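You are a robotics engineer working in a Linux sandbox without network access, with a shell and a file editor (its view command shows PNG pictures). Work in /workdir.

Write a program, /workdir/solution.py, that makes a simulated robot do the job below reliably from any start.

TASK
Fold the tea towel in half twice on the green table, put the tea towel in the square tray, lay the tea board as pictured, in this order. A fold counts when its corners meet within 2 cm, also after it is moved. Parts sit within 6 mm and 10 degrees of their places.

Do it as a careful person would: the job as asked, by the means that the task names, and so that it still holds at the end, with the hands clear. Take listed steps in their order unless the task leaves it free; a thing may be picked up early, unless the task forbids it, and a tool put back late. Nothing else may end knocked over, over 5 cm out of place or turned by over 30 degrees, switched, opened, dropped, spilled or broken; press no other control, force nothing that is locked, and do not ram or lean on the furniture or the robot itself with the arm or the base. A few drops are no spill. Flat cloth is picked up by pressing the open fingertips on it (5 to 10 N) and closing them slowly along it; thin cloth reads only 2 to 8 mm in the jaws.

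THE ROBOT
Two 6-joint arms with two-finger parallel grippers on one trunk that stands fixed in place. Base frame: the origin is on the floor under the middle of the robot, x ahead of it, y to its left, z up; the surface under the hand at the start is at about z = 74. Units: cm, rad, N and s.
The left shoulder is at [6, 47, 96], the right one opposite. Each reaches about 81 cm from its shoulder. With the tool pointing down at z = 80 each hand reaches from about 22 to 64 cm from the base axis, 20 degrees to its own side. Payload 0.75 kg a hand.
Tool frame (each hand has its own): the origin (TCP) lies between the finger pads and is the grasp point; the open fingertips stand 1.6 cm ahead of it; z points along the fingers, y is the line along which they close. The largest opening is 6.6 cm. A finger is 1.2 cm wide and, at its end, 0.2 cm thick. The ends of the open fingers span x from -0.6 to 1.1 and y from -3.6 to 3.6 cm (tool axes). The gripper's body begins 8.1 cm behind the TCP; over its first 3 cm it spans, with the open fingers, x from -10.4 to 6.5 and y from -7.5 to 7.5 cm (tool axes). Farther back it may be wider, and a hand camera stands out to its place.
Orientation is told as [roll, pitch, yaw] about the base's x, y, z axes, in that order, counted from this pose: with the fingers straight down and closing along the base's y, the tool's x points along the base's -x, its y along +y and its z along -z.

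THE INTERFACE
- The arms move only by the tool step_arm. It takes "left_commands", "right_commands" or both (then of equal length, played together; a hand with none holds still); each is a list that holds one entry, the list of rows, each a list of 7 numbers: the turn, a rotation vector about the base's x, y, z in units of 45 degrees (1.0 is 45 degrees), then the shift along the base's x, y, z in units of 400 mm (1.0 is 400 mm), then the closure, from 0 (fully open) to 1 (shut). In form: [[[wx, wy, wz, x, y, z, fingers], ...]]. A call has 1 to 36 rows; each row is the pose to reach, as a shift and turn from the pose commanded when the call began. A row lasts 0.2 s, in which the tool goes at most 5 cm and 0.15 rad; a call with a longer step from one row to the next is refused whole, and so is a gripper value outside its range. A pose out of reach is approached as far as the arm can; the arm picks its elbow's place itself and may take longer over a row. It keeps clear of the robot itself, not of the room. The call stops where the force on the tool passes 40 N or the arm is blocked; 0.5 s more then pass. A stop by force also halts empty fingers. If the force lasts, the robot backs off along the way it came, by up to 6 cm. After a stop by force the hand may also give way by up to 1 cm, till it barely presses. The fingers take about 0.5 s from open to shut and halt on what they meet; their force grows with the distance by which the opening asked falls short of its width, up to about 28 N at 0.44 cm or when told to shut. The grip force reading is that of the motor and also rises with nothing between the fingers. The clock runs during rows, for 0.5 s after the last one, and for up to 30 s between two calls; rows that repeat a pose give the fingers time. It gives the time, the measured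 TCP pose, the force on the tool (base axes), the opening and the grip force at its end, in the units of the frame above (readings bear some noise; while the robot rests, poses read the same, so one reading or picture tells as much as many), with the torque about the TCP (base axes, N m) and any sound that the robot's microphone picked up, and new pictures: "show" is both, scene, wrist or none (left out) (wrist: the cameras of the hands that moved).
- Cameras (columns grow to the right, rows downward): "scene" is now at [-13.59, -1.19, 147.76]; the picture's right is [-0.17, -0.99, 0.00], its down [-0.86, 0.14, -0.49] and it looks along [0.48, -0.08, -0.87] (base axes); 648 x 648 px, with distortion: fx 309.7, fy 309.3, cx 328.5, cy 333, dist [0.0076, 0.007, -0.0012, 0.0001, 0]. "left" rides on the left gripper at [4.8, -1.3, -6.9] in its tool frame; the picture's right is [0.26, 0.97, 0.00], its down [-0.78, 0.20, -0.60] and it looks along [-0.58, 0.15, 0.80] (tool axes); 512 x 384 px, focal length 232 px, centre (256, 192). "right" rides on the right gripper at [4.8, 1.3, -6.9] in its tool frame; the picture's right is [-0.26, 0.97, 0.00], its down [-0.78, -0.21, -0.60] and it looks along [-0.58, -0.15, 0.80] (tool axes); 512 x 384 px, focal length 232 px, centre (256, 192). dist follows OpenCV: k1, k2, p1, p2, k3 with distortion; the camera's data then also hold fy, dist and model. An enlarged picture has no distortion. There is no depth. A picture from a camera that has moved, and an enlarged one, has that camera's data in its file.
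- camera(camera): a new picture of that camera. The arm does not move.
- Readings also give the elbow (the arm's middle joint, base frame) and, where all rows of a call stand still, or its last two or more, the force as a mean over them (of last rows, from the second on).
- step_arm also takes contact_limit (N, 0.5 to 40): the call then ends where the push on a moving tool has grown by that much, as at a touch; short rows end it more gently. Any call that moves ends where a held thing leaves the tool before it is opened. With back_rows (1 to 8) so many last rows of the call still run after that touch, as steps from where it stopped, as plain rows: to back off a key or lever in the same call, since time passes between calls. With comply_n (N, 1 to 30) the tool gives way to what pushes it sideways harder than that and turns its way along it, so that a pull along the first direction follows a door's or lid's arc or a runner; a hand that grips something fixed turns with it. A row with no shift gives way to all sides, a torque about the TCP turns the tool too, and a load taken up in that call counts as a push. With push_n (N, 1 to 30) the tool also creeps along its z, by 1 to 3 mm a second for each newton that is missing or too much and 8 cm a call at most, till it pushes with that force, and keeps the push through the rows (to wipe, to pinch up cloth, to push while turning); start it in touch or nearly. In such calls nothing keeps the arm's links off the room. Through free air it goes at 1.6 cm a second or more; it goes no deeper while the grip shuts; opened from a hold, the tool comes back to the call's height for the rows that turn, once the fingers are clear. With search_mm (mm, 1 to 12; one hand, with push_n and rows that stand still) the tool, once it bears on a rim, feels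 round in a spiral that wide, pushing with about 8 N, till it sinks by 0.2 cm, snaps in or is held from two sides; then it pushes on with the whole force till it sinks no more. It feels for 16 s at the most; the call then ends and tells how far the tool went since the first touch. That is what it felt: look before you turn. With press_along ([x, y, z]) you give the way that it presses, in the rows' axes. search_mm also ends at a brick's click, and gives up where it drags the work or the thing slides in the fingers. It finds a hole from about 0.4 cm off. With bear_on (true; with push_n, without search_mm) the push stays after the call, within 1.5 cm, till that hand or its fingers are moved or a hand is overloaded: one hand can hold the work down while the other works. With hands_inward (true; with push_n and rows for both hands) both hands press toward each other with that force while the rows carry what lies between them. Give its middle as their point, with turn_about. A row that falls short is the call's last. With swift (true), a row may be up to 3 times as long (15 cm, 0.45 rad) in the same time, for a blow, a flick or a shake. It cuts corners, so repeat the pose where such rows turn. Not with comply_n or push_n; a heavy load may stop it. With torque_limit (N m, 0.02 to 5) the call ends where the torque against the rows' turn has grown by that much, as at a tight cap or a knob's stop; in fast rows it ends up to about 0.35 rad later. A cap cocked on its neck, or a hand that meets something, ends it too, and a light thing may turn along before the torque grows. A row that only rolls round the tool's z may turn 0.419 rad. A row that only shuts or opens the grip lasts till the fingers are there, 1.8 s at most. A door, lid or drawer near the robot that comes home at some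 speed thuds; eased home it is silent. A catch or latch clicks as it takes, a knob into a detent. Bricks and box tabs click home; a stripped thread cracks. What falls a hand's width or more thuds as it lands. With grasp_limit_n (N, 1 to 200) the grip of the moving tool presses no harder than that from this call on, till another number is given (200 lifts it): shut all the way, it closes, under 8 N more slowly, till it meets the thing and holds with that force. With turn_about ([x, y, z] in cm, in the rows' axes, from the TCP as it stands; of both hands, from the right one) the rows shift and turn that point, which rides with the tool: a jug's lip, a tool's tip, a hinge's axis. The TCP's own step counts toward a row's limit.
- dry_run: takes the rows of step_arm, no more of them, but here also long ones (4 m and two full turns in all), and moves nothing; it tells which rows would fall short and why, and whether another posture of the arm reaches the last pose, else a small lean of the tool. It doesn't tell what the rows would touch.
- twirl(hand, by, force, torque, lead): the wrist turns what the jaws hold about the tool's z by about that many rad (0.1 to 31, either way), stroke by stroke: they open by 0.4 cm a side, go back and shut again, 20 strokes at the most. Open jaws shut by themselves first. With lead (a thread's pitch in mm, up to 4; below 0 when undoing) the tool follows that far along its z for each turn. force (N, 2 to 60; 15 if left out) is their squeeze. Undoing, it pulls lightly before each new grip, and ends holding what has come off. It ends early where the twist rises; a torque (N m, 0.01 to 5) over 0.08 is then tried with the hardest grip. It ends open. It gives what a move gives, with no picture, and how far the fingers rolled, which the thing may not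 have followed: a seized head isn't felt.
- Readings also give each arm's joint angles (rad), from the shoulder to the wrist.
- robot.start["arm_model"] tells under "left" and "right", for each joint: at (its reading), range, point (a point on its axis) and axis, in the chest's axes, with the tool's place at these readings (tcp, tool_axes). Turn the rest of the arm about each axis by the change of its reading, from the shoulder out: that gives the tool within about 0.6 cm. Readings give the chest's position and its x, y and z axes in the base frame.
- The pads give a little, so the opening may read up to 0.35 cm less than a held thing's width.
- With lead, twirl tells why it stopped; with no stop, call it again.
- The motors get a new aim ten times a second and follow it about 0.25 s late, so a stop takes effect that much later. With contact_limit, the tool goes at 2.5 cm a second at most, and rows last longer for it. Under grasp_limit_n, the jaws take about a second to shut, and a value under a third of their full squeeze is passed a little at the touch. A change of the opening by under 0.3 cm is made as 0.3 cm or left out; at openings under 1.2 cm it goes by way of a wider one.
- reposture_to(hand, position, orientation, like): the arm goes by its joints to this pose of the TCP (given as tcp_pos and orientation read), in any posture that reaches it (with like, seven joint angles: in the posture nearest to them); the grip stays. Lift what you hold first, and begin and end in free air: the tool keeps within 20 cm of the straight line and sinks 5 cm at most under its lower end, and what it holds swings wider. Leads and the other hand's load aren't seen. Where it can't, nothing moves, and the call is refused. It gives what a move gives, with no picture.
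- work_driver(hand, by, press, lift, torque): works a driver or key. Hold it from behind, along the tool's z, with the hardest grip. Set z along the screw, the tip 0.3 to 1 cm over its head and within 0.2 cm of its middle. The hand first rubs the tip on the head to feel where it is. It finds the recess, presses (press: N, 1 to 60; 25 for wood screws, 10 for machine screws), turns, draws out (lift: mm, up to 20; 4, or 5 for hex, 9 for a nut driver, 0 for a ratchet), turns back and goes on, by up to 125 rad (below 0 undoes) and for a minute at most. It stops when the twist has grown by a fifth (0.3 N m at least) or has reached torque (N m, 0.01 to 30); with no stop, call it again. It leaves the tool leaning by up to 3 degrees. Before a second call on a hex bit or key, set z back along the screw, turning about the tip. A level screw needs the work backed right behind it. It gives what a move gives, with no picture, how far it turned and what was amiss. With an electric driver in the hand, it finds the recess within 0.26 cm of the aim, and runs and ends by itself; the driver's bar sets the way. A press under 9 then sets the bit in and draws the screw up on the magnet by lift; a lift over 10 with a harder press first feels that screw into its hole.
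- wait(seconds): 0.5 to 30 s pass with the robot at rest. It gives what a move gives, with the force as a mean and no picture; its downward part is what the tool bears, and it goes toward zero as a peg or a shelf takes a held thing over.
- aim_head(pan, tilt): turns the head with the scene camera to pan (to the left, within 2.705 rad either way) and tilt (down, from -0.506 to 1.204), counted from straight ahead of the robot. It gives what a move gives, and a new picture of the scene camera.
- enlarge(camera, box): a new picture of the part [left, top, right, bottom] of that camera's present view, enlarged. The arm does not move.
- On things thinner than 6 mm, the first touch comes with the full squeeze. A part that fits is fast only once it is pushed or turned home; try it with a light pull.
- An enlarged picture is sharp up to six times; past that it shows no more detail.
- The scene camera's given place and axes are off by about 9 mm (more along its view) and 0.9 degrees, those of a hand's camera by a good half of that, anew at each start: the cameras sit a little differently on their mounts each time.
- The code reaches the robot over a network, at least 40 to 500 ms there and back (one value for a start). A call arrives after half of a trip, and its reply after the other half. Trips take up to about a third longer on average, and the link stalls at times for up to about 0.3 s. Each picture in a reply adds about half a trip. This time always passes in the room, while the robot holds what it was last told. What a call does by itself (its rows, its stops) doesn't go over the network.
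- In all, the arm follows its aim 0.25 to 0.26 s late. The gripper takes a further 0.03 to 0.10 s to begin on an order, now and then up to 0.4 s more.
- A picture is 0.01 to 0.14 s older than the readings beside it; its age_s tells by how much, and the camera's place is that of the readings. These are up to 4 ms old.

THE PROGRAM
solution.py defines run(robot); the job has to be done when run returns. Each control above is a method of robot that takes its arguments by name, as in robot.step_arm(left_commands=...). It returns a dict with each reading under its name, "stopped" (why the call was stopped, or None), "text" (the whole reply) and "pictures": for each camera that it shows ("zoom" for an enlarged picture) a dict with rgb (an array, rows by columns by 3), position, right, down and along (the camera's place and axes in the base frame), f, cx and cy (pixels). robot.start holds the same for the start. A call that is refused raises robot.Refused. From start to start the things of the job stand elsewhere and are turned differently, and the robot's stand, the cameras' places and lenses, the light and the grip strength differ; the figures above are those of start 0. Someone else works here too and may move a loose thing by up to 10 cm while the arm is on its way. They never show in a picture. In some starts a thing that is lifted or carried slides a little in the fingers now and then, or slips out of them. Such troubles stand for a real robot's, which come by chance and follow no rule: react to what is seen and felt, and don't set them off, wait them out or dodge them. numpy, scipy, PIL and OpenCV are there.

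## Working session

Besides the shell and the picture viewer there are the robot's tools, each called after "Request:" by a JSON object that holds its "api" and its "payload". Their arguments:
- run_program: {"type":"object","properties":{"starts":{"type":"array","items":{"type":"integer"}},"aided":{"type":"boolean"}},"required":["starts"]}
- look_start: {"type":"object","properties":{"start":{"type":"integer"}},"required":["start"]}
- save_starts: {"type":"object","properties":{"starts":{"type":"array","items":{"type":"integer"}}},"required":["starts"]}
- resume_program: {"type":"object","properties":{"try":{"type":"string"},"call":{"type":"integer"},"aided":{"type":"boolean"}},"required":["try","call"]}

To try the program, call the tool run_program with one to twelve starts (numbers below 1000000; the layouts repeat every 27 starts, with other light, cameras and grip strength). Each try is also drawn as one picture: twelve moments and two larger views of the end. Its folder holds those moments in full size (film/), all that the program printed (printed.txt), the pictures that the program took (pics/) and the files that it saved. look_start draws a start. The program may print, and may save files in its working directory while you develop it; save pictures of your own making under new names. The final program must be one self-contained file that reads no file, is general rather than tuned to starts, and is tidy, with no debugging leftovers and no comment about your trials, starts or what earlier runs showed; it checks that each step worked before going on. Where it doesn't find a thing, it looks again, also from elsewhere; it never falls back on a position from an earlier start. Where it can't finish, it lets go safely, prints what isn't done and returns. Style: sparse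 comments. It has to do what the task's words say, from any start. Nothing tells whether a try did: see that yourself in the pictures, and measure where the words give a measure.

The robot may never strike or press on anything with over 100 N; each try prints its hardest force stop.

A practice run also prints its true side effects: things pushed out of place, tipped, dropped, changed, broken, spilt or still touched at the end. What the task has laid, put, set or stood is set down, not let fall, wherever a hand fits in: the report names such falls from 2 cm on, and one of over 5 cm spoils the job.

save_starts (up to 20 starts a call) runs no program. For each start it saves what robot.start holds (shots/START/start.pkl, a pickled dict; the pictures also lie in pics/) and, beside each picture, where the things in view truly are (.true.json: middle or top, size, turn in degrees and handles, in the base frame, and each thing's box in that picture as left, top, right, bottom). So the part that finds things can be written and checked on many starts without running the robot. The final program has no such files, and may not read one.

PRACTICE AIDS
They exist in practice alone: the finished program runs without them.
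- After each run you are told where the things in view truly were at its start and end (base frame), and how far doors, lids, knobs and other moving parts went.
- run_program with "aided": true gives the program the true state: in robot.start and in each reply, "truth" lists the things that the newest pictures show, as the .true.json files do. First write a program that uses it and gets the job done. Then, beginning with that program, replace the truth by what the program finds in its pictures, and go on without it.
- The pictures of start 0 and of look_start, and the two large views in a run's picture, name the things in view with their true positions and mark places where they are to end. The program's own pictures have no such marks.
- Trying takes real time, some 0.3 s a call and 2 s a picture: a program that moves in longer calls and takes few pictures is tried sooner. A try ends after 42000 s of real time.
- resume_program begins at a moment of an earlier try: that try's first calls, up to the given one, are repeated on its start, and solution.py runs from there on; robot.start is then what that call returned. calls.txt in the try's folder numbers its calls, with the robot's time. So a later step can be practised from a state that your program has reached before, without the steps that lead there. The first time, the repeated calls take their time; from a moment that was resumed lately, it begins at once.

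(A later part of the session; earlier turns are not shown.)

View /workdir/pics/a.png

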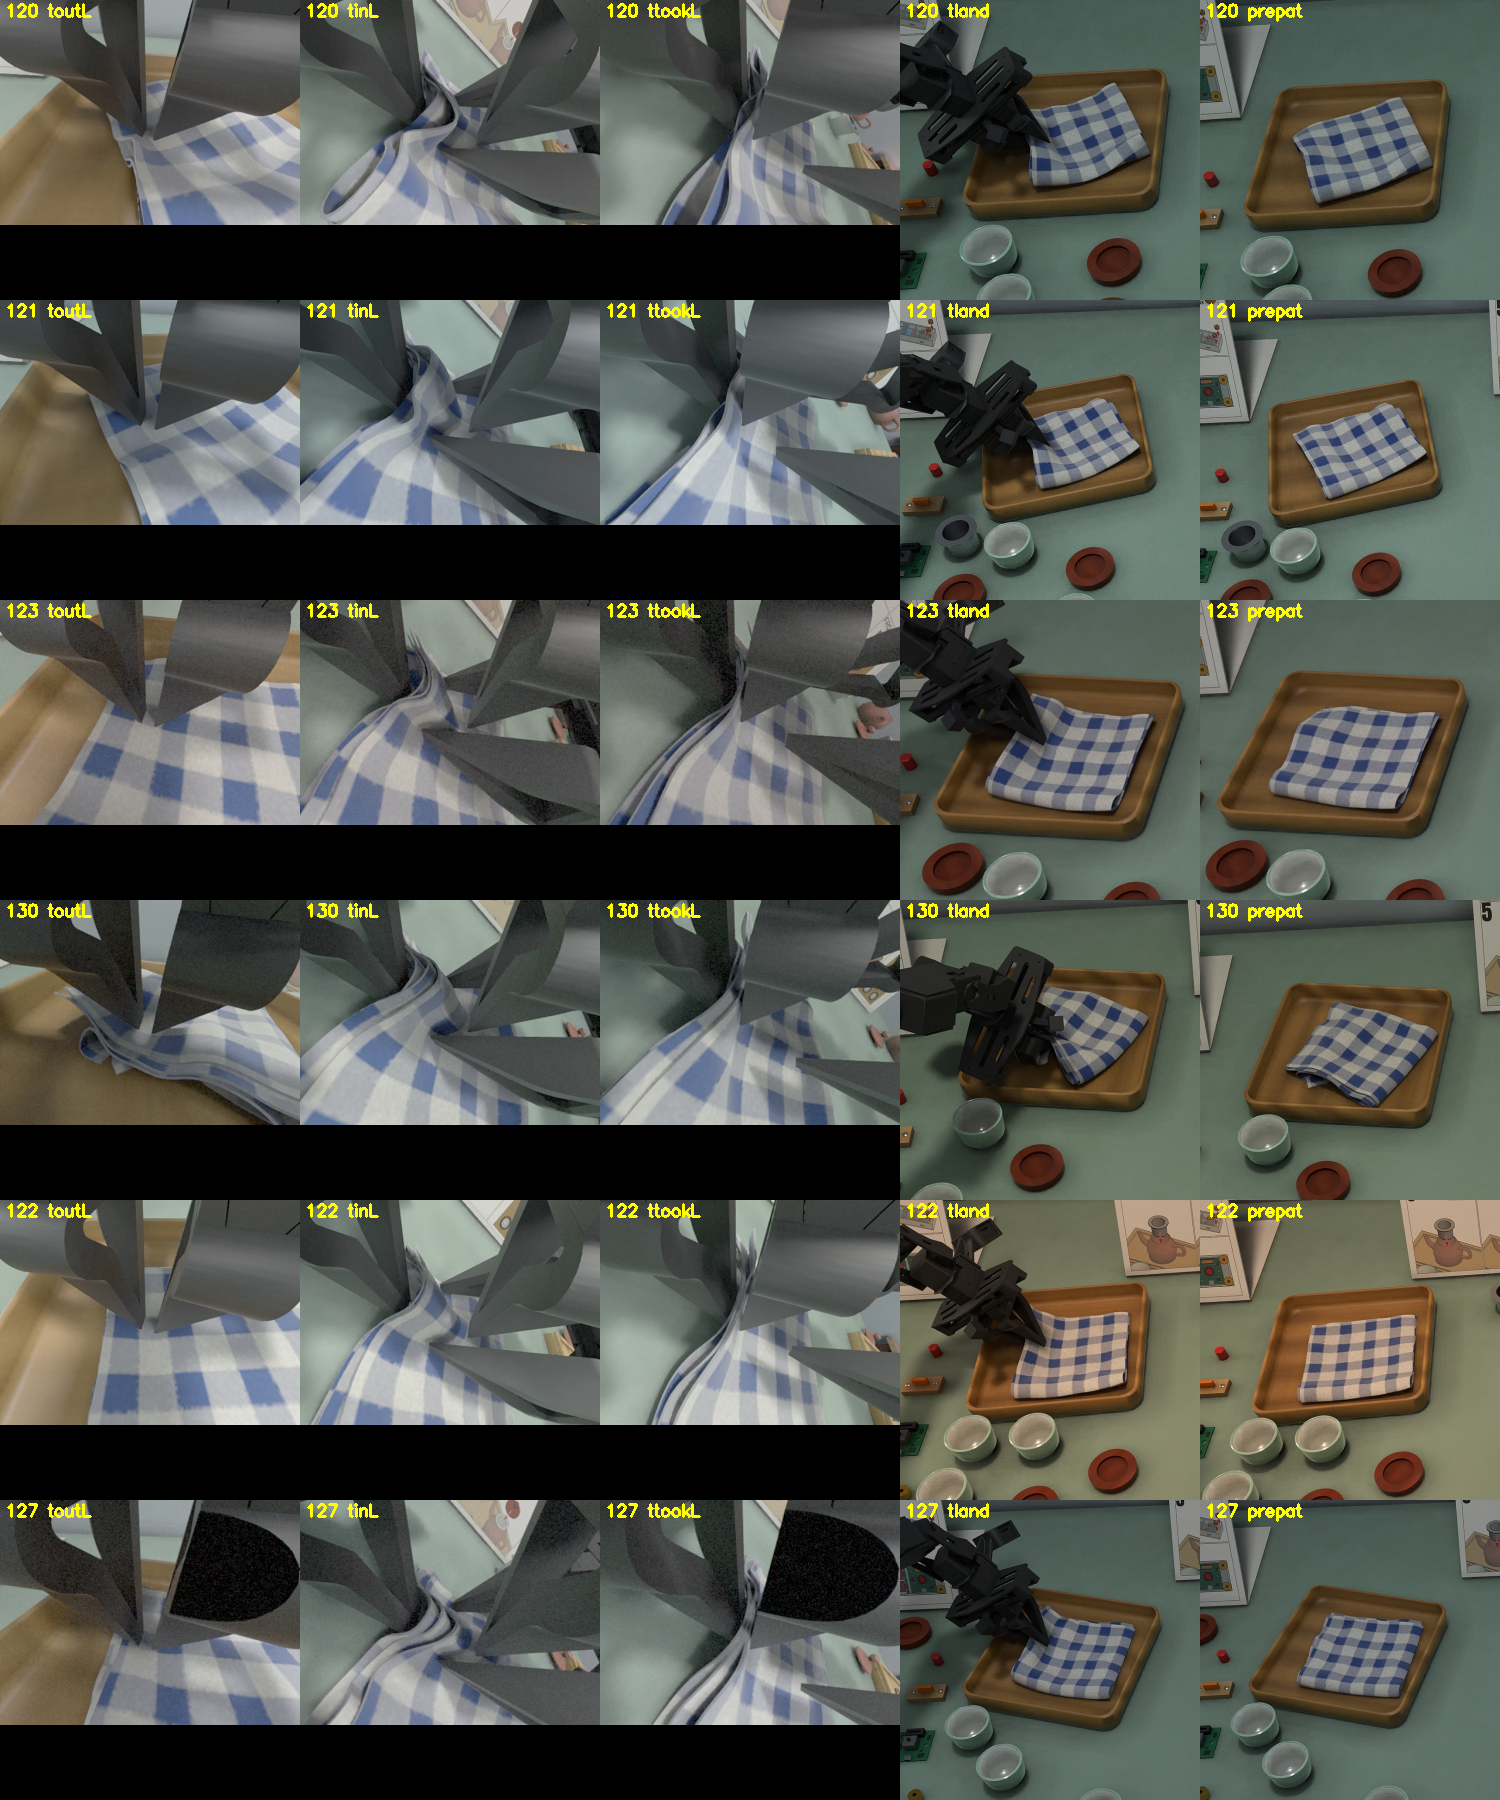

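```bash
cd /workdir; cat exp/w2.py; cat var.txt
```

```text
MOM={76:('083',167),74:('083',198),55:('083',183),71:('083',250),61:('083',240)}
def run(robot):
    s=start_number(); r,st=MOM[s]; V={}; exec(open('/workdir/var.txt').read(),globals()); path=f'/workdir/runs/{r}_start{s}/st{st}.pkl'
    robot,rig,scene,F=resume(robot,path,False); trace(Folder,'shift','take_end')
    S=instrument(robot,rig,scene,F); S['o']=pickle.load(open(path,'rb'))['folder'].get('o') or pickle.load(open(path,'rb')).get('o')
    log('wall',time.strftime('%X'))
    cl=F.prepare(); n=0
    for k in range(STEPS):
        st=F.stage(cl,1.3)
        if st in (0,3): break
        n+=1; (F.fold_again if st==1 else F.to_tray)(cl,n); cl=F.prepare()
    else: F.stage(cl,1.3)
    log('wall',time.strftime('%X'))
STEPS=3
```

```bash
cd /workdir && for d in $(ls -d runs/0[6-9]*_start* | sort); do if grep -q ">>> tray stage [03]" $d/log.txt 2>/dev/null; then echo "== $d $(grep -E '^   carrying' $d/log.txt | tail -1 | cut -c1-60)"; grep -E "@ tland|>>> tray stage [03]" $d/log.txt | cut -c1-150 | sed 's/jaws//; s/tips//' ; fi; done | tail -170
```

```text
== runs/078_start40    carrying -1.1 0.75 -1.52 [ 0.54  0.   18.  ]
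   @ tland  0.46  [60.7 32.8  2. ] A(63.7,37.7,z4.8) T(63.2,38.0,z3.3) U(63.0,37.6,z2.1) B(62.7,37.1,z0.6)
>>> tray stage 3 0.7 A(0.0,0.2,z1.1) T(-0.0,0.3,z0.7) U(-0.1,-0.1,z0.6) B(0.1,-0.3,z0.6) top 3.1
== runs/078_start42    carrying -1.3 0.75 -1.35 [ 0.18  0.   18.  ]
   @ tland  0.4  [57.5 37.7  2. ] A(54.1,38.9,z4.5) T(57.3,39.5,z5.4) U(62.7,26.9,z0.6) B(61.6,27.9,z0.6)
>>> tray stage 0 16.3 A(-3.9,6.8,z4.6) T(-0.5,7.3,z4.2) U(2.6,-7.6,z0.6) B(1.8,-6.4,z0.6) top 5.3
== runs/080_start100    carrying 1.3 0.7 -1.47 [ 0.66  0.   18.  ]
   @ tland  0.39  [56.1 26.4  1.7] A(58.4,30.6,z4.4) T(57.8,31.2,z3.5) U(56.5,31.8,z3.5) B(56.4,31.3,z0.6)
>>> tray stage 3 2.3 A(0.3,-0.7,z2.4) T(0.3,-0.4,z1.3) U(-0.3,0.7,z0.7) B(-0.3,0.4,z0.6) top 3.2
== runs/080_start101    carrying 0.4 0.65 -1.28 [ 0.06  0.   18.  ]
   @ tland  0.4  [64.5 25.4  1.9] A(67.9,25.5,z3.2) T(69.2,27.5,z3.7) U(67.3,28.2,z3.8) B(67.3,28.4,z2.3)
>>> tray stage 0 2.9 A(-1.0,-0.5,z2.5) T(1.2,-0.1,z0.6) U(-0.5,0.8,z0.1) B(0.3,-0.2,z0.4) top 4.1
== runs/080_start106    carrying 0.3 0.7 -1.54 [-0.3  0.  18. ]
   @ tland  0.37  [58.4 27.   2. ] A(63.9,26.8,z4.0) T(64.1,27.3,z3.5) U(63.4,28.1,z3.4) B(62.2,28.5,z1.0)
>>> tray stage 3 1.4 A(0.4,-0.3,z1.3) T(0.6,-0.2,z1.1) U(-0.4,0.3,z0.6) B(-0.7,0.2,z0.6) top 2.9
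== runs/080_start107    carrying 1.6 0.75 -1.62 [ 1.02  0.   18.  ]
   @ tland  0.39  [58.7 38.5  2. ] A(59.9,43.5,z5.1) T(59.4,44.3,z4.5) U(58.8,43.8,z4.6) B(58.5,42.8,z4.2)
>>> tray stage 0 2.0 A(0.1,-0.4,z2.2) T(0.4,-0.4,z2.2) U(-0.0,0.4,z1.0) B(-0.5,0.4,z0.6) top 2.8
== runs/080_start81    carrying 1.2 0.65 -1.5 [ 0.42  0.   18.  ]
   @ tland  0.41  [58.1 28.   1.9] A(61.4,32.2,z3.7) T(61.5,32.7,z3.2) U(59.8,32.4,z3.8) B(59.6,32.0,z0.6)
>>> tray stage 0 3.5 A(0.7,0.7,z1.4) T(0.7,0.7,z0.9) U(-0.4,0.8,z0.1) B(-0.9,-2.3,z0.6) top 5.0
== runs/080_start82    carrying 0.3 0.7 -1.58 [ 0.06  0.   18.  ]
   @ tland  0.46  [57.4 20.8  1.7] A(62.7,23.7,z4.3) T(62.8,24.3,z3.0) U(62.6,24.2,z2.9) B(61.9,23.9,z2.6)
>>> tray stage 3 0.7 A(-0.1,0.2,z1.2) T(0.3,0.1,z0.9) U(0.1,-0.1,z0.7) B(-0.3,-0.2,z0.6) top 3.1
== runs/080_start84    carrying 1.3 0.75 -1.57 [ 1.62  0.   18.  ]
   @ tland  0.38  [63.1 33.3  1.8] A(60.7,39.1,z3.6) T(60.6,39.5,z3.2) U(59.8,36.0,z0.9) B(60.1,36.5,z0.7)
>>> tray stage 0 1.2 A(0.1,-0.5,z1.1) T(0.3,-0.5,z0.9) U(-0.0,0.6,z0.8) B(-0.4,0.3,z0.6) top 3.3
== runs/080_start86    carrying 0.5 0.75 -1.56 [ 0.06  0.   18.  ]
   @ tland  0.47  [60.  17.3  1.9] A(65.6,19.6,z4.1) T(65.8,20.2,z3.3) U(64.5,20.2,z1.7) B(63.8,20.2,z1.1)
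>>> tray stage 3 1.4 A(0.3,-0.3,z1.1) T(0.6,-0.1,z0.8) U(-0.2,0.3,z0.6) B(-0.7,0.1,z0.6) top 3.0
== runs/080_start99    carrying 0.6 0.7 -1.6 [ 0.06  0.   18.  ]
   @ tland  0.44  [59.2 16.8  1.7] A(65.0,18.5,z4.2) T(65.3,18.5,z3.5) U(63.8,19.6,z4.3) B(63.0,19.4,z2.7)
>>> tray stage 0 7.4 A(1.8,0.8,z2.2) T(0.1,1.7,z1.6) U(-1.2,2.3,z0.1) B(-0.7,-4.7,z2.6) top 6.0
== runs/083_start54    carrying 1.0 0.7 -1.5 [ 1.5  0.  18. ]
   @ tland  0.35  [58.6 27.2  1.9] A(62.2,31.8,z4.7) T(62.1,32.3,z3.0) U(61.4,32.1,z1.8) B(60.7,31.4,z0.6)
>>> tray stage 3 0.8 A(-0.2,0.3,z1.2) T(0.2,-0.1,z0.9) U(0.1,-0.0,z0.7) B(-0.0,-0.2,z0.6) top 2.9
   @ tland  0.37  [62.3 23.4  7.5] A(59.2,28.8,z10.0) T(58.7,28.3,z8.7) U(58.6,28.2,z7.3) B(59.0,25.1,z4.9)
>>> tray stage 0 1.9 A(-0.5,0.8,z1.0) T(-0.4,0.6,z0.6) U(0.8,-0.5,z0.7) B(0.2,-0.8,z0.6) top 5.2
== runs/083_start61    carrying 0.1 0.65 -1.61 [ 0.06  0.   18.  ]
   @ tland  0.44  [53.9 29.6  1.9] A(58.9,32.4,z5.2) T(58.3,32.6,z5.1) U(59.9,32.3,z3.2) B(56.9,28.8,z0.6)
>>> tray stage 0 4.9 A(0.2,1.5,z1.0) T(-0.2,1.5,z0.6) U(1.5,0.2,z0.6) B(-1.5,-3.1,z0.6) top 2.7
== runs/083_start71    carrying 0.3 0.65 -1.41 [-0.06  0.   18.  ]
   @ tland  0.46  [60.5 24.6  2. ] A(66.3,24.9,z5.2) T(66.5,27.2,z4.4) U(64.6,27.4,z0.9) B(65.1,27.4,z0.8)
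>>> tray stage 0 2.5 A(0.6,-0.6,z2.7) T(0.4,0.4,z1.5) U(-0.6,0.2,z0.7) B(-0.4,0.0,z0.6) top 3.8
== runs/083_start74    carrying 0.4 0.65 -1.45 [ 0.06  0.   18.  ]
   @ tland  0.36  [64.1 23.8  2.1] A(55.0,11.0,z0.6) T(68.6,27.5,z3.4) U(68.1,27.6,z2.1) B(67.1,27.1,z1.2)
>>> tray stage 0 22.1 A(-11.0,-12.1,z0.6) T(4.1,3.8,z1.2) U(4.0,4.1,z0.6) B(2.9,4.1,z0.6) top 3.6
== runs/088_start108    carrying 1.2 0.65 -1.53 [ 0.42  0.   18.  ]
   @ tland  0.43  [58.7 26.7  2.1] A(62.3,30.3,z5.7) T(62.1,31.1,z4.6) U(62.1,31.0,z3.0) B(61.0,30.3,z3.2)
>>> tray stage 3 1.4 A(-0.0,0.6,z1.2) T(0.2,0.4,z1.1) U(0.5,-0.6,z0.6) B(-0.7,-0.4,z0.6) top 2.7
== runs/088_start110    carrying 0.2 0.75 -1.58 [ 0.18  0.   18.  ]
   @ tland  0.4  [56.8 35.9  1.8] A(61.0,38.4,z4.0) T(61.4,39.0,z2.6) U(59.8,38.5,z0.7) B(59.6,38.7,z0.6)
>>> tray stage 3 1.7 A(0.1,0.0,z2.1) T(0.6,0.0,z1.5) U(-0.1,-0.1,z0.6) B(-0.6,0.0,z0.6) top 3.1
== runs/088_start111    carrying 1.9 0.75 -1.54 [ 0.9  0.  18. ]
   @ tland  0.35  [66.5 33.6  1.8] A(66.5,39.7,z4.2) T(66.6,39.8,z3.3) U(66.9,39.7,z2.6) B(66.7,38.3,z2.8)
>>> tray stage 0 1.6 A(-0.0,0.7,z0.9) T(0.2,0.5,z0.6) U(0.4,-0.4,z0.6) B(-0.5,-0.7,z0.6) top 3.5
== runs/088_start112    carrying 1.7 0.75 -1.64 [-0.18  0.   18.  ]
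   @ tland  0.44  [43.2 41.2  1.9] A(48.8,41.7,z5.1) T(48.8,42.5,z3.9) U(48.0,42.3,z2.0) B(47.5,42.7,z1.2)
>>> tray stage 0 1.6 A(0.4,0.0,z1.8) T(0.4,0.0,z1.0) U(-0.3,-0.1,z0.7) B(-0.6,0.0,z0.6) top 3.2
== runs/088_start116    carrying 0.3 0.65 -1.52 [-0.06  0.   18.  ]
   @ tland  0.35  [59.6 24.9  1.6] A(64.5,27.2,z4.4) T(64.7,27.4,z3.8) U(64.8,27.4,z2.8) B(63.3,27.6,z0.6)
>>> tray stage 3 1.5 A(0.0,0.2,z2.0) T(0.1,0.2,z1.6) U(0.3,-0.3,z0.8) B(-0.4,-0.1,z0.6) top 3.3
== runs/088_start117    carrying 1.1 0.7 -1.54 [ 0.54  0.   18.  ]
   @ tland  0.45  [59.4 28.1  1.9] A(63.1,32.1,z4.9) T(61.9,32.6,z4.7) U(61.6,32.5,z1.6) B(61.7,32.0,z0.6)
>>> tray stage 3 1.4 A(-0.2,0.1,z1.8) T(-0.3,0.6,z0.7) U(0.2,-0.3,z0.7) B(0.3,-0.4,z0.6) top 2.4
== runs/088_start118    carrying 0.4 0.65 -1.61 [-0.06  0.   18.  ]
   @ tland  0.39  [60.3 25.3  2. ] A(65.3,27.5,z5.1) T(64.5,28.1,z4.3) U(64.2,28.4,z2.8) B(62.8,27.4,z0.9)
>>> tray stage 3 1.9 A(0.6,0.0,z1.4) T(0.1,0.1,z0.9) U(0.3,0.2,z0.6) B(-1.1,-0.3,z0.6) top 3.2
== runs/089_start120    carrying 1.3 0.75 -1.6 [ 0.54  0.   18.  ]
   @ tland  0.47  [60.1 31.9  2. ] A(63.9,36.6,z3.4) T(63.5,36.7,z1.8) U(61.1,35.6,z1.3) B(61.4,35.6,z0.6)
>>> tray stage 3 3.3 A(0.7,-0.3,z0.8) T(1.0,-0.5,z0.6) U(0.4,0.2,z0.6) B(-2.1,0.5,z0.6) top 3.1
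== runs/089_start121    carrying 0.8 0.7 -1.64 [ 0.66  0.   18.  ]
   @ tland  0.4  [61.1 30.4  1.9] A(63.8,36.2,z3.9) T(62.2,36.0,z1.8) U(61.9,35.4,z1.0) B(61.3,32.1,z0.6)
>>> tray stage 3 5.7 A(1.7,0.5,z2.2) T(1.7,0.5,z1.9) U(-0.0,0.5,z0.6) B(-3.4,-1.5,z0.6) top 3.0
== runs/089_start122    carrying 0.1 0.75 -1.62 [ 0.06  0.   18.  ]
   @ tland  0.38  [57.  34.9  2.1] A(61.1,36.8,z5.1) T(61.0,37.9,z4.2) U(60.6,37.9,z3.6) B(58.6,37.0,z0.6)
>>> tray stage 3 0.9 A(-0.0,0.1,z1.4) T(0.4,0.2,z1.0) U(0.0,-0.0,z0.8) B(-0.4,-0.2,z0.6) top 2.2
== runs/089_start123    carrying 0.3 0.75 -1.59 [-0.06  0.   18.  ]
   @ tland  0.39  [59.2 35.8  2. ] A(64.7,37.3,z4.4) T(64.9,38.1,z3.1) U(65.2,38.0,z2.4) B(60.8,34.4,z0.6)
>>> tray stage 3 6.3 A(0.6,1.2,z0.8) T(1.3,1.1,z0.6) U(1.7,0.5,z0.6) B(-3.6,-2.7,z0.6) top 2.2
== runs/089_start126    carrying 0.4 0.65 -1.56 [-0.06  0.   18.  ]
   @ tland  0.36  [58.7 15.8  1.7] A(63.6,18.3,z5.4) T(63.0,18.4,z5.4) U(63.0,18.5,z0.9) B(62.7,18.2,z0.6)
>>> tray stage 3 1.2 A(0.1,0.2,z1.2) T(0.0,0.3,z1.0) U(0.5,-0.2,z0.6) B(-0.7,-0.3,z0.6) top 2.4
== runs/089_start130    carrying 2.5 0.7 -1.47 [ 1.02  0.   12.  ]
   @ tland  0.38  [65.  18.4  2.2] A(65.7,24.3,z4.7) T(64.1,24.2,z2.7) U(62.2,21.8,z2.0) B(61.7,19.3,z2.6)
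>>> tray stage 3 5.0 A(1.9,-0.4,z1.7) T(2.2,-0.4,z0.9) U(-1.4,0.1,z0.6) B(-2.7,0.7,z0.8) top 3.1
```

```bash
cd /workdir && for d in runs/089_start{120,121,122,123,126,127,130} runs/088_start{108,110,111,112,116,117,118}; do echo "$d $(ls $d | grep '^st' | tr '\n' ' ')"; grep -B8 -m1 '^   carrying' $d/log.txt | grep -E "^#" | tail -1 | cut -c1-90; done; cat exp/t3.py | head -120; sed -n 1,30p runs/089_start123/calls.txt | head -5; tail -75 runs/089_start123/calls.txt | cut -c1-110 | head -30
```

```text
runs/089_start120 st074.pkl st087.pkl st109.pkl st138.pkl st151.pkl st164.pkl st181.pkl st236.pkl st286.pkl 
#235 t=434.9 rt=2480 SNAP [[54.9, 3.7, 0.6], [55.6, 3.7, 0.1], [55.5, 3.9, 0.2], [55.1, 4.
runs/089_start121 st091.pkl st104.pkl st131.pkl st144.pkl st157.pkl st170.pkl st183.pkl st196.pkl st214.pkl st265.pkl st298.pkl st336.pkl st382.pkl 
#264 t=413.0 rt=2482 SNAP [[54.4, 3.9, 1.0], [54.9, 4.5, 0.1], [54.6, 4.6, 0.2], [54.7, 4.
runs/089_start122 st077.pkl st090.pkl st113.pkl st126.pkl st139.pkl st152.pkl st165.pkl st178.pkl st191.pkl st204.pkl st217.pkl st234.pkl st289.pkl st339.pkl 
#288 t=457.1 rt=2580 SNAP [[54.3, 6.3, 1.1], [54.0, 6.8, 0.1], [54.2, 6.8, 0.4], [54.4, 6.
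runs/089_start123 st110.pkl st123.pkl st147.pkl st160.pkl st173.pkl st186.pkl st204.pkl st255.pkl st301.pkl 
#254 t=407.9 rt=2172 SNAP [[56.5, 5.6, 0.7], [57.4, 5.5, 0.1], [57.4, 5.6, 0.2], [56.9, 6.
runs/089_start126 st091.pkl st104.pkl st128.pkl st141.pkl st154.pkl st167.pkl st180.pkl st197.pkl st210.pkl st269.pkl st283.pkl st316.pkl st354.pkl st400.pkl 
#282 t=521.4 rt=3142 SNAP [[46.1, -4.0, 1.0], [47.5, -4.8, 0.1], [47.4, -3.9, 0.1], [46.3,
runs/089_start127 st091.pkl st104.pkl st131.pkl st149.pkl st171.pkl st194.pkl st220.pkl st240.pkl st253.pkl st266.pkl st279.pkl st292.pkl st309.pkl st368.pkl 
#367 t=668.1 rt=4512 SNAP [[54.5, -1.9, 1.7], [54.3, -2.6, 1.5], [54.7, -0.9, 0.7], [54.2,
runs/089_start130 st060.pkl st073.pkl st094.pkl st107.pkl st120.pkl st133.pkl st146.pkl st159.pkl st172.pkl st185.pkl st198.pkl st211.pkl st228.pkl st287.pkl st337.pkl 
#286 t=473.9 rt=2772 SNAP [[55.8, -0.5, 0.1], [55.2, -0.1, 0.2], [55.4, -0.3, 0.7], [55.2,
runs/088_start108 st092.pkl st105.pkl st134.pkl st147.pkl st160.pkl st173.pkl st191.pkl st242.pkl st284.pkl 
#241 t=474.9 rt=3505 SNAP [[54.7, 5.2, 0.9], [55.0, 5.1, 0.1], [55.3, 4.6, 0.2], [54.9, 5.
runs/088_start110 st092.pkl st105.pkl st126.pkl st146.pkl st159.pkl st172.pkl st190.pkl st245.pkl st282.pkl 
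#244 t=398.6 rt=3141 SNAP [[55.0, 5.7, 1.4], [55.0, 6.4, 0.1], [55.1, 6.2, 0.3], [55.2, 5.
runs/088_start111 st108.pkl st121.pkl st146.pkl st159.pkl st172.pkl st190.pkl st245.pkl st295.pkl st301.pkl st320.pkl st344.pkl 
#244 t=392.8 rt=2572 SNAP [[54.6, 6.8, 0.8], [55.0, 5.9, 0.1], [55.4, 6.1, 0.3], [54.8, 6.
runs/088_start112 st110.pkl st123.pkl st148.pkl st161.pkl st174.pkl st187.pkl st205.pkl st218.pkl st269.pkl st306.pkl st312.pkl st331.pkl st352.pkl 
#268 t=416.6 rt=2671 SNAP [[54.1, 11.5, 1.0], [54.1, 11.8, 0.1], [54.2, 11.5, 0.3], [54.3,
runs/088_start116 st111.pkl st124.pkl st148.pkl st161.pkl st174.pkl st187.pkl st205.pkl st256.pkl st293.pkl 
#255 t=482.9 rt=3191 SNAP [[55.8, 3.6, 1.0], [56.4, 3.8, 0.1], [56.3, 3.3, 0.3], [55.7, 3.
runs/088_start117 st104.pkl st117.pkl st140.pkl st153.pkl st166.pkl st179.pkl st196.pkl st255.pkl st296.pkl 
#254 t=413.0 rt=2859 SNAP [[54.2, 0.8, 1.4], [55.4, 0.8, 0.1], [55.3, 1.0, 0.2], [54.5, 1.
runs/088_start118 st109.pkl st122.pkl st146.pkl st159.pkl st172.pkl st185.pkl st203.pkl st242.pkl st301.pkl st347.pkl 
#300 t=492.9 rt=3234 SNAP [[57.4, 3.7, 0.6], [56.7, 4.5, 0.1], [57.6, 4.1, 0.3], [57.0, 4.
def fingers(rig,h):
    p,a=rig.pose(h); o=rig.opening(h)/2
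    return np.round([p+a@(PAD+[0,s*o,0])-[0,0,TABLE] for s in (1,-1)],2).tolist()
def watch_folder(detail=False):
    trace(Folder,'fetch','unpinch','spread_by_one','stretch','trail','put_down','fold_once','fold_again','to_tray','lies_flat')
    def wrapm(name,after,before=None):
        f=getattr(Folder,name)
        def g(self,*a,**k):
            if before: before(self,*a)
            r=f(self,*a,**k); after(self,r,*a); return r
        setattr(Folder,name,g)
    def after_pinch(self,r,grips,*a):
        log(f'#{self.rig.robot.n} t={self.rig.robot.t} pinch',r,[(h,g.xy,round(np.degrees(g.yaw)),round(np.degrees(g.pitch)),'tip-aim',self.tips(h)-at(g.xy,TABLE),self.rig.opening(h)) for h,g in grips.items()])
    wrapm('pinch',after_pinch)
    def after_plan(self,r,cloth,*a): log('   plan',round(float(next(cloth.pairs())[0]),1),r and r[1:])
    wrapm('plan_spreading',after_plan)
    if detail:
        def mid(self): 
            hs=[h for h in HANDS if self.tips(h)[2]<TABLE+25] or HANDS; return np.mean([self.tips(h) for h in hs],0)
        def sn(self,tag): m=mid(self); snap(self.rig,m[:2],tag,13,max(TABLE,m[2]-6))
        def after_follow(self,r,steps):
            log('      follow',r,[(h,self.tips(h)-[0,0,TABLE],'err',self.rig.position(h)-p[0]) for h,p in steps[-1].items()])
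            if len(steps)>1: sn(self,'f')
        wrapm('follow',after_follow)
        wrapm('press',lambda self,r,grips,*a:log('      pressed',[(h,self.tips(h)-at(g.xy,TABLE)) for h,g in grips.items()]))
    def look(self,points,margin=3.0,floor=TABLE):
        rig=self.rig; view=rig.look("scene",at(points,floor),margin); t=rig.robot.truth.get('tea towel',{})
        n=f's{rig.robot.n:03d}'; cv2.imwrite(n+'.png',view.rgb[...,::-1]); tr=towel_truth(rig) if t else None
        pickle.dump(dict(f=view.f,centre=view.centre,position=view.position,axes=view.axes,green=view.green,corners=tr,floor=floor,ground=np.packbits(self.scene.ground),middle=(np.min(points,0)+np.max(points,0))/2,others=np.packbits(grown(self.scene.pixels_of_things(view),3))),open(n+'.pkl','wb'))
        log(f'#{rig.robot.n} t={rig.robot.t} rt={time.time()-_t0:.0f} SNAP',None if tr is None else np.round(tr-[0,0,TABLE],1).tolist(),'top',t.get('top_z'))
        return Cloth(view,(np.min(points,0)+np.max(points,0))/2,floor,grown(self.scene.pixels_of_things(view),3),self.scene.ground)
    Folder.look=look
def flaws(cl,w,l):
    try: log('   flaws',cl.flaws(w,l),'corners',cl.corners.tolist() and np.round(cl.corners,1).tolist())
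    except Trouble as e: log('   flaws',e)
def mism(rig):
    c=towel_truth(rig); return np.round(np.sort(cdist(c,c)[np.triu_indices(4,1)]),1).tolist()
def resume(robot,path,detail=True):
    d=pickle.load(open(path,'rb')); robot,rig,scene=load_state(robot,path); watch_folder(detail)
    F=Folder.__new__(Folder); F.rig,F.scene,F.porter=rig,scene,Porter(rig,scene); F.__dict__.update(d['folder']); F.map_room()
    return robot,rig,scene,F
1 2.6 s step_arm
2 3.9 s aim_head
3 4.1 s enlarge
4 4.3 s enlarge
5 4.5 s enlarge
227 370.2 s step_arm
228 370.4 s enlarge
229 370.6 s enlarge
230 370.9 s enlarge
231 372.6 s step_arm
232 376.3 s step_arm
233 378.6 s step_arm
234 378.8 s enlarge
235 379.0 s enlarge
236 379.2 s enlarge
237 381.2 s step_arm
238 385.0 s step_arm
239 387.3 s step_arm
240 387.5 s enlarge
241 387.7 s enlarge
242 387.9 s enlarge
243 394.9 s step_arm
244 396.3 s step_arm
245 396.5 s enlarge
246 398.1 s step_arm
247 399.9 s step_arm
248 401.0 s step_arm
249 406.7 s step_arm
250 407.9 s step_arm
251 408.1 s enlarge
252 408.3 s enlarge
253 408.5 s enlarge
254 410.1 s enlarge
255 411.5 s wait
256 416.9 s step_arm
```

```bash
cd /workdir && sed -n '/^class Rig/,$p' src/a_core.py | head -230; cat src/g_cloth.py | sed -n '1,208p'
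```

```text
class Rig:
    """The robot in true coordinates: readings and commands pass through the calibration."""

    def __init__(self, robot):
        self.robot, self.reading = robot, robot.start
        self.errors = {hand: ARM_USUAL for hand in HANDS}
        self.head_errors = np.zeros(6)
        self.closure = {hand: 0.0 for hand in HANDS}
        self.aim = {hand: self.joints(hand) - sag(self.joints(hand)) for hand in HANDS}
        self.lens = {name: View.of(picture) for name, picture in robot.start["pictures"].items()}
        self.green = {name: view.table_colour() for name, view in self.lens.items()}
        self.mount = {}
        for hand in HANDS:
            position, axes = self.read_pose(hand)
            self.mount[hand] = (axes.T @ (self.lens[hand].position - position), axes.T @ self.lens[hand].axes)

    def read_pose(self, hand):
        axes = Rotation.from_euler("xyz", self.reading[hand + "_orientation"]).as_matrix() @ FINGERS_DOWN
        return np.array(self.reading[hand + "_tcp_pos"]), axes

    def pose(self, hand):
        return true_pose(hand, *self.read_pose(hand), self.errors[hand])

    def position(self, hand):
        return self.pose(hand)[0]

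    def axes(self, hand):
        return self.pose(hand)[1]

    def opening(self, hand):
        return self.reading[hand + "_opening"]

    def true_camera(self, camera, view, errors=None):
        """Where a camera really is, given the place that came with its picture."""
        if camera == "scene":
            errors = self.head_errors if errors is None else errors
            return view.position + errors[3:], turn(errors[:3]) @ view.axes
        errors = self.errors[camera] if errors is None else errors
        offset, turned = self.mount[camera]
        axes = view.axes @ turned.T
        position, axes = true_pose(camera, view.position - axes @ offset, axes, errors)
        return position + axes @ (offset + errors[9:12]), axes @ turned @ turn(errors[6:9])

    def calibrated(self, camera, view):
        return view.placed(*self.true_camera(camera, view), self.green[camera])

    def camera_now(self, camera):
        lens = self.lens[camera]
        if camera != "scene":
            position, axes = self.read_pose(camera)
            lens = lens.placed(position + axes @ self.mount[camera][0], axes @ self.mount[camera][1])
        return self.calibrated(camera, lens)

    def aim_head(self, pan, tilt):
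        self.reading = self.robot.aim_head(pan=pan, tilt=tilt)
        self.lens["scene"] = View.of(self.reading["pictures"]["scene"])

    def raw_look(self, camera, points, margin=0.0):
        """A picture enlarged on some points, with a margin in cm round them."""
        lens = self.camera_now(camera)
        size = np.array(lens.rgb.shape[1::-1])
        points = np.reshape(points, (-1, 3))
        pixels, pad = lens.project(points), margin * lens.pixels_per_cm(points)[:, None]
        low, high = (pixels - pad).min(0), (pixels + pad).max(0)
        box = size * np.clip(np.max((high - low) / size), 1 / 6, 1)
        if box[0] > 0.9 * size[0] and camera != "scene":
            return View.of(self.robot.camera(camera=camera)["pictures"][camera])
        corner = np.clip((low + high - box) / 2, 0, size - box)
        reply = self.robot.enlarge(camera=camera, box=[int(v) for v in (*corner, *(corner + box))])
        return View.of(reply["pictures"]["zoom"])

    def look(self, camera, points, margin=0.0):
        return self.calibrated(camera, self.raw_look(camera, points, margin))

    def raw_panorama(self):
        """The whole work area as one sharp picture of the scene camera."""
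        tiles = [self.raw_look("scene", at([[21, y + 19], [21, y - 19], [96, y]], TABLE), 2) for y in (-44, -6, 32)]
        f = max(tile.f for tile in tiles)
        lows = [-tile.centre * f / tile.f for tile in tiles]
        highs = [low + np.array(tile.rgb.shape[1::-1]) * f / tile.f for low, tile in zip(lows, tiles)]
        origin = np.min(lows, 0)
        size = tuple((np.max(highs, 0) - origin).astype(int).tolist())
        canvas = np.zeros((size[1], size[0], 3), np.uint8)
        for tile, low in zip(tiles, lows):
            affine = np.c_[np.eye(2) * f / tile.f, low - origin]
            covered = cv2.warpAffine(np.full(tile.rgb.shape[:2], 255, np.uint8), affine, size) == 255
            canvas[covered] = cv2.warpAffine(tile.rgb, affine, size)[covered]
        return View(canvas, f, -origin, tiles[0].position, tiles[0].axes)

    def joints(self, hand):
        return inverse(hand, *self.read_pose(hand))

    def play(self, tracks, **options):
        """Run rows of true (position, axes, closure) for one or both hands; tells why it stopped."""
        before = {hand: self.joints(hand) for hand in tracks}
        aims, ends = {}, {}
        for hand, rows in tracks.items():
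            q = before[hand]
            slack = np.clip(q - sag(q) - self.aim[hand], -friction(q), friction(q))
            aims[hand] = [(*forward(hand, q - slack - sag(q)), self.closure[hand])]
            for position, axes, closure in rows:
                last, q = q, inverse(hand, *nominal_pose(hand, position, axes, self.errors[hand]))
                slack = np.clip(slack - 8 * wrap(q - last), -friction(q), friction(q))
                aims[hand].append((*forward(hand, q - slack - sag(q)), closure))
            ends[hand] = q, slack
        stopped = self.send(within_limits(aims), options)
        for hand in tracks:
            q, (end, slack) = self.joints(hand), ends[hand]
            slid = (np.abs(q - before[hand]) > 0.004) & (np.abs(slack) >= friction(end)) | ("push_n" in options)
            self.aim[hand] = q - sag(q) - np.clip(slack + ~slid * (q - end), -friction(q), friction(q))
        return stopped

    def send(self, aims, options):
        for first in range(0, len(next(iter(aims.values()))) - 1, 36):
            commands = {}
            for hand, rows in aims.items():
                (position, axes, _), *rows = rows[first:first + 37]
                commands[hand + "_commands"] = [[
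                    [*(turn_vector(a @ axes.T) / (np.pi / 4)).tolist(), *((p - position) / 40).tolist(),
                     float(np.clip(closure, 0, 1))] for p, a, closure in rows]]
                self.closure[hand] = rows[-1][2]
            self.reading = self.robot.step_arm(**commands, **options)
            if self.reading["stopped"]:
                return self.reading["stopped"]
        return None

    def move(self, goals, speed=4.2, spin=0.125, rows=1, **options):
        """Go through waypoints (position, axes, opening) in straight lines; None keeps a value."""
        state = {}
        for hand in goals:
            position, axes = self.pose(hand)
            state[hand] = np.r_[position, lean_and_yaw(hand, position, axes), self.closure[hand]]
        tracks = {hand: [] for hand in goals}
        for waypoints in zip(*goals.values()):
            ends = {}
            for hand, (position, axes, opening) in zip(goals, waypoints):
                end = ends[hand] = state[hand].copy()
                if position is not None:
                    end[:3] = position
                if axes is not None:
                    end[3:6] = lean_and_yaw(hand, end[:3], axes)
                if opening is not None:
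                    end[6] = 1 - opening / JAW
            count = int(np.ceil(max(rows, *(max(norm((ends[h] - state[h])[:3]) / speed,
                                                norm((ends[h] - state[h])[3:6]) / spin) for h in goals))))
            for hand in goals:
                for s in np.linspace(state[hand], ends[hand], count + 1)[1:]:
                    tracks[hand].append((s[:3], turn([s[3], s[4], 0]) @ tool(s[5]), s[6]))
            state = ends
        return self.play(tracks, **options)

    def go(self, hand, position=None, axes=None, opening=None, **options):
        return self.move({hand: [(position, axes, opening)]}, **options)

    def park(self, hands=HANDS):
        goals = {}
        for hand in hands:
            position = self.position(hand)
            raised = at(position, max(position[2], 92))
            goals[hand] = [(raised, None, None), (PARK[hand], tool(bearing(hand, PARK[hand])), JAW)]
        self.move(goals)


# ---------------------------------------------------------------- seeing the towel

TOWEL = 28.5
CHECK = 3.45
PACE = 0.25


def printed(u, v):
    """How dark the checks are at places on the towel, counted from its white corner."""
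    first, second = (np.clip(0.5 + (0.775 - np.abs((w + 0.45) % CHECK - CHECK / 2)) / 0.2, 0, 1) for w in (u, v))
    return first + second + 1.2 * first * second


def standardised(samples):
    return unit(samples - samples.mean(-1, keepdims=True))


def patch(along, across, step=0.2):
    return Grid((along[0], across[0]), (along[1] + 0.01, across[1] + 0.01), step).xy.reshape(-1, 2)


def crossing(first, second):
    """Where two lines meet, each given as a point and a normal."""
    return np.linalg.solve([first[1], second[1]], [first[0] @ first[1], second[0] @ second[1]])


class Cloth:
    """The towel seen from above: its outline, counter-clockwise, and where that is hem and corner."""

    def __init__(self, view, centre, floor, others, ground):
        self.grid = grid = Grid(centre[:2] - 30, centre[:2] + 30, 0.1)
        red, light, blue = np.moveaxis(grid.rectify(view, view.levels, floor + 0.1), -1, 0)
        self.ink = blue - red - light
        self.mask = towel_patch(view, grid, others, ground[MAP.index(grid.xy)], floor + 0.1)
        if not self.mask.any():
            raise Trouble("the towel is not in sight")
        contours = cv2.findContours(np.uint8(self.mask.T), cv2.RETR_EXTERNAL, cv2.CHAIN_APPROX_NONE)[0]
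        points = grid.low + grid.step * max(contours, key=len)[::-1, 0]
        points = ndimage.gaussian_filter1d(points, 1.5, axis=0, mode="wrap")
        way = np.cumsum(norm(points - np.roll(points, 1, 0)))
        self.outline = np.stack([np.interp(np.arange(way[0], way[-1], PACE), way, v) for v in points.T], 1)
        self.tangents = unit(ndimage.gaussian_filter1d(self.outline, 1 / PACE, axis=0, order=1, mode="wrap"))
        self.middle, self.area = grid.xy[self.mask].mean(0), self.mask.sum() * grid.step ** 2

    def likeness(self, origins, directions, points, patterns):
        """How well patches laid at origins along directions match each pattern, at best over small turns and shifts."""
        best = -1.0
        for angle in (-0.14, -0.07, 0.0, 0.07, 0.14):
            along = heading(angle_of(directions) + angle)[:, None]
            for shift in (-0.15, 0.0, 0.15):
                xy = origins[:, None] + points[:, :1] * along + (points[:, 1:] + shift) * left_of(along)
                seen = sample(self.ink, (xy - self.grid.low)[..., ::-1] / self.grid.step)
                best = np.maximum(best, standardised(seen) @ standardised(patterns).T)
        return best

    @cached_property
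    def hems(self):
        """For each point of the outline, its likeness to the towel's white hem and to its blue one."""
        points = patch((-1.9, 1.9), (0.15, 2.95))
        u, v = points.T
        patterns = [printed(u + phase, depth) for depth in (v, TOWEL - v) for phase in np.arange(16) * CHECK / 16]
        return self.likeness(self.outline, self.tangents, points, np.array(patterns)).reshape(-1, 2, 16).max(-1)

    @cached_property
    def tips(self):
        """The outline's sharp points as (index, turn of the outline there, likeness to a corner of the towel)."""
        arm = int(2.2 / PACE)
        onward, back = (unit(np.roll(self.outline, -k, 0) - self.outline) for k in (arm, -arm))
        bend = wrap(angle_of(onward) - angle_of(-back))
        index = np.flatnonzero((bend > 0.7) & (bend == ndimage.maximum_filter1d(bend, 2 * arm + 1, mode="wrap")))
        points = patch((0.15, 3.0), (0.15, 3.0))
        u, v = points.T
        patterns = np.array([printed(a, b) for a in (u, TOWEL - u) for b in (v, TOWEL - v)])
        along = heading(angle_of(onward + back)[index] - np.pi / 4)
        match = np.max([self.likeness(self.outline[index] + shift * along, along, points, patterns)
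                        for shift in (-0.3, -0.15, 0.0)], (0, 2))
        return list(zip(index, bend[index], match))

    def pairs(self, crosswise=0.0):
        """Pairs of outline points to lift the towel by, the best first: (worth, first, second, known to be taut).

        Points on a hem are better than points on a fold, and best if they lie on the same hem.
        Pairs that lie one ahead of the other are worth so much more as crosswise says.
        """
        count, likeness, kind = len(self.outline), self.hems.max(1), self.hems.argmax(1)
        corners, tips = (np.array([index for index, _, match in self.tips if match > least], int) for least in (0.9, 0.72))
        cramped = 4 - np.min(cdist(self.outline, self.outline[tips]), 1, initial=4)
        first, second = np.mgrid[:count:2, :count:2].reshape(2, -1)
        chord, steps = self.outline[second] - self.outline[first], (second - first) % count
        length, hem = norm(chord), np.clip((likeness - 0.72) / 0.18, 0, 1)
        askew = sum(np.abs(wrap(angle_of(self.tangents[index]) - angle_of(chord))) for index in (first, second))
        hemmed = np.cumsum(np.tile(likeness > 0.85, 2)) * PACE
        hemmed = hemmed[first + steps] - hemmed[first]
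        same = ((kind[first] == kind[second]) & (steps * PACE < 27)
                & np.all((corners - first[:, None]) % count > steps[:, None], 1))
        straight = np.clip(1.2 - askew, 0, 1)
        alone = 5 * hem - 1.2 * cramped
        worth = (0.5 * np.minimum(length, 41 - length) + alone[first] + alone[second]
                 + same * hem[first] * hem[second] * (3 + straight * (5 + 0.3 * np.minimum(hemmed, 20))))
        for start, end in zip(corners, np.roll(corners, -1)):
            whole = (end - start) % count
            if norm(self.outline[end] - self.outline[start]) > max(TOWEL - 3.5, whole * PACE - 3.5):
                worth += 6 * ((first - start) % count + steps < whole)
        worth += crosswise * unit(chord)[:, 0] ** 2
        worth[(length < 8) | (length > 26) | (2 * steps > count)] = -np.inf
        taut = same & (straight == 1) & (hemmed > length - 2)
        while worth.max(initial=-np.inf) > -np.inf:
            best = np.argmax(worth)
            yield worth[best], first[best], second[best], taut[best]
            worth[np.abs(first - first[best]) + np.abs(second - second[best]) < 2.5 / PACE] = -np.inf

    def side(self, outward, low=-0.35, high=0.35):
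        """A line along part of the side that faces a direction, as a point and its outward normal."""
        ahead, aside = self.outline @ outward, self.outline @ left_of(outward)
        share = (aside - aside.min()) / np.ptp(aside) - 0.5
        facing = (share > low) & (share < high) & (self.tangents @ left_of(outward) > 0.7)
        points = self.outline[facing & (ahead > np.max(ahead[facing], initial=-np.inf) - 3)]
        if len(points) < 6:
            raise Trouble("the towel has no straight side")
        dx, dy, x, y = cv2.fitLine(np.float32(points), cv2.DIST_L1, 0, 0.01, 0.01)[:, 0].astype(float)
        normal = np.array([dy, -dx])
        return np.array([x, y]), normal * np.sign(normal @ outward)

    @cached_property
    def corners(self):
        """Where the four sides meet: near left, near right, far right, far left."""
        yaw = wrap(4 * enclosing_box(self.outline)[0][2]) / 4
        sides = [self.side(heading(yaw + quarter * np.pi / 2)) for quarter in (1, 2, 3, 0)]
        return np.array([crossing(sides[k], sides[(k + 1) % 4]) for k in range(4)])

    def end(self, sense):
        """The left and the right corner of the near (-1) or the far (1) end, from the sides right next to them."""
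        ahead = heading(wrap(4 * enclosing_box(self.outline)[0][2]) / 4)
        hem = self.side(sense * ahead, -0.42, 0.42)
        return [crossing(hem, self.side(side * left_of(ahead), *sorted(-side * sense * np.array([0.12, 0.45])))) for side in (1, -1)]

    @cached_property
    def ends(self):
        """For each of the corners, the tip of the outline near it that is most like a corner of the towel."""
        index, _, match = map(np.array, zip(*self.tips))
        return self.outline[index[np.argmax(match - 0.08 * cdist(self.corners, self.outline[index]), 1)]]

    @property
    def is_open(self):
        """Whether it lies spread out but for some pleats."""
        return self.area > 0.76 * TOWEL ** 2 and norm(self.ends - np.roll(self.ends, 1, 0)).min() > TOWEL - 9

    @cached_property
    def ears(self):
        """The corners that are turned over."""
        if not self.is_open:
            return []
        whole = [index for index, bend, match in self.tips if match > 0.88 and bend > 1.2]
        lack = cdist(self.corners, self.outline)
        return [k for k in range(4) if 0.85 < lack[k].min() < 6.5 and not np.any(lack[k, whole] < 3.5)]

    def flaws(self, width, length):
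        """How far the sides differ from a rectangle's, how far the outline strays, and the worst lack at a corner."""
        corners = self.corners
        sides = np.roll(corners, -1, 0) - corners
        inside = np.min([(self.outline - corner) @ left_of(unit(side)) for corner, side in zip(corners, sides)], 0)
        lack = [norm(self.outline - corner).min() for corner in corners]
        return norm(sides) - [width, length, width, length], np.abs(inside).max(), max(lack)

    def beyond(self, point, outward, unseen=np.inf):
        """How far the side that runs near a point lies beyond it."""
        ahead, aside = ((self.outline - point) @ np.c_[outward, left_of(outward)]).T
        near = ahead[(np.abs(aside) < 2.5) & (np.abs(ahead) < 3)]
        return np.median(near) if len(near) else unseen

    def evenness(self):
        """How like one even pattern of checks three quarters of the top face are at least."""
        inside = shrunk(self.mask, 12)
        ink = (self.ink - self.ink[inside].mean()) * inside
        yaw = enclosing_box(self.outline)[0][2]
        pattern = 0.0
        for axis in (yaw, yaw + np.pi / 2):
            waves = np.exp(2j * np.pi / CHECK * self.grid.xy[inside] @ heading(axis + np.arange(-0.2, 0.21, 0.02)).T)
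            parts = ink[inside] @ waves
            pattern += np.real(waves * np.conj(parts))[:, np.argmax(np.abs(parts))]
        model = np.zeros(ink.shape)
        model[inside] = pattern
        both, first, second = (self.grid.ring_mean(image, 0, 2.6)[inside] for image in (ink * model, ink ** 2, model ** 2))
        return np.quantile(both / np.sqrt(first * second), 0.25)

    def whiteness(self, outward):
        """Near 1 if the side that faces a direction is the white hem, near -1 if the opposite one is."""
        facing = self.tangents @ left_of(outward)
        white, blue = np.maximum(self.hems - 0.75, 0).T
        return np.tanh(np.sum((white - blue) * np.sign(facing) * (np.abs(facing) > 0.9)) / 3)

    def halfway(self, near, far, inward):
        """The middle of a side: there a white stripe ends, as counted from the white hem."""
        along, shifts = unit(far - near), np.arange(-1.7, 1.71, 0.05)
        points = (near + far) / 2 + shifts[:, None] * along
        xy = points[:, None] + np.arange(0.6, 4, 0.1)[:, None] * inward
        rise = np.mean(self.grid.read(self.ink, xy + 0.15 * along) - self.grid.read(self.ink, xy - 0.15 * along), 1)
        middle = points[np.argmax((np.abs(rise) + self.whiteness(-along) * rise) * np.exp(-shifts ** 2 / 3))]
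        rim = self.outline[np.argmin(norm(self.outline - middle))]
        return middle + ((rim - middle) @ inward) * inward

    def middle_line(self):
        """The middles of the left and the right side, and the direction from the one to the other."""
        near_left, near_right, far_right, far_left = self.corners
        across = unit(near_right + far_right - near_left - far_left)
        return [self.halfway(near_left, far_left, across), self.halfway(near_right, far_right, -across)], across
```

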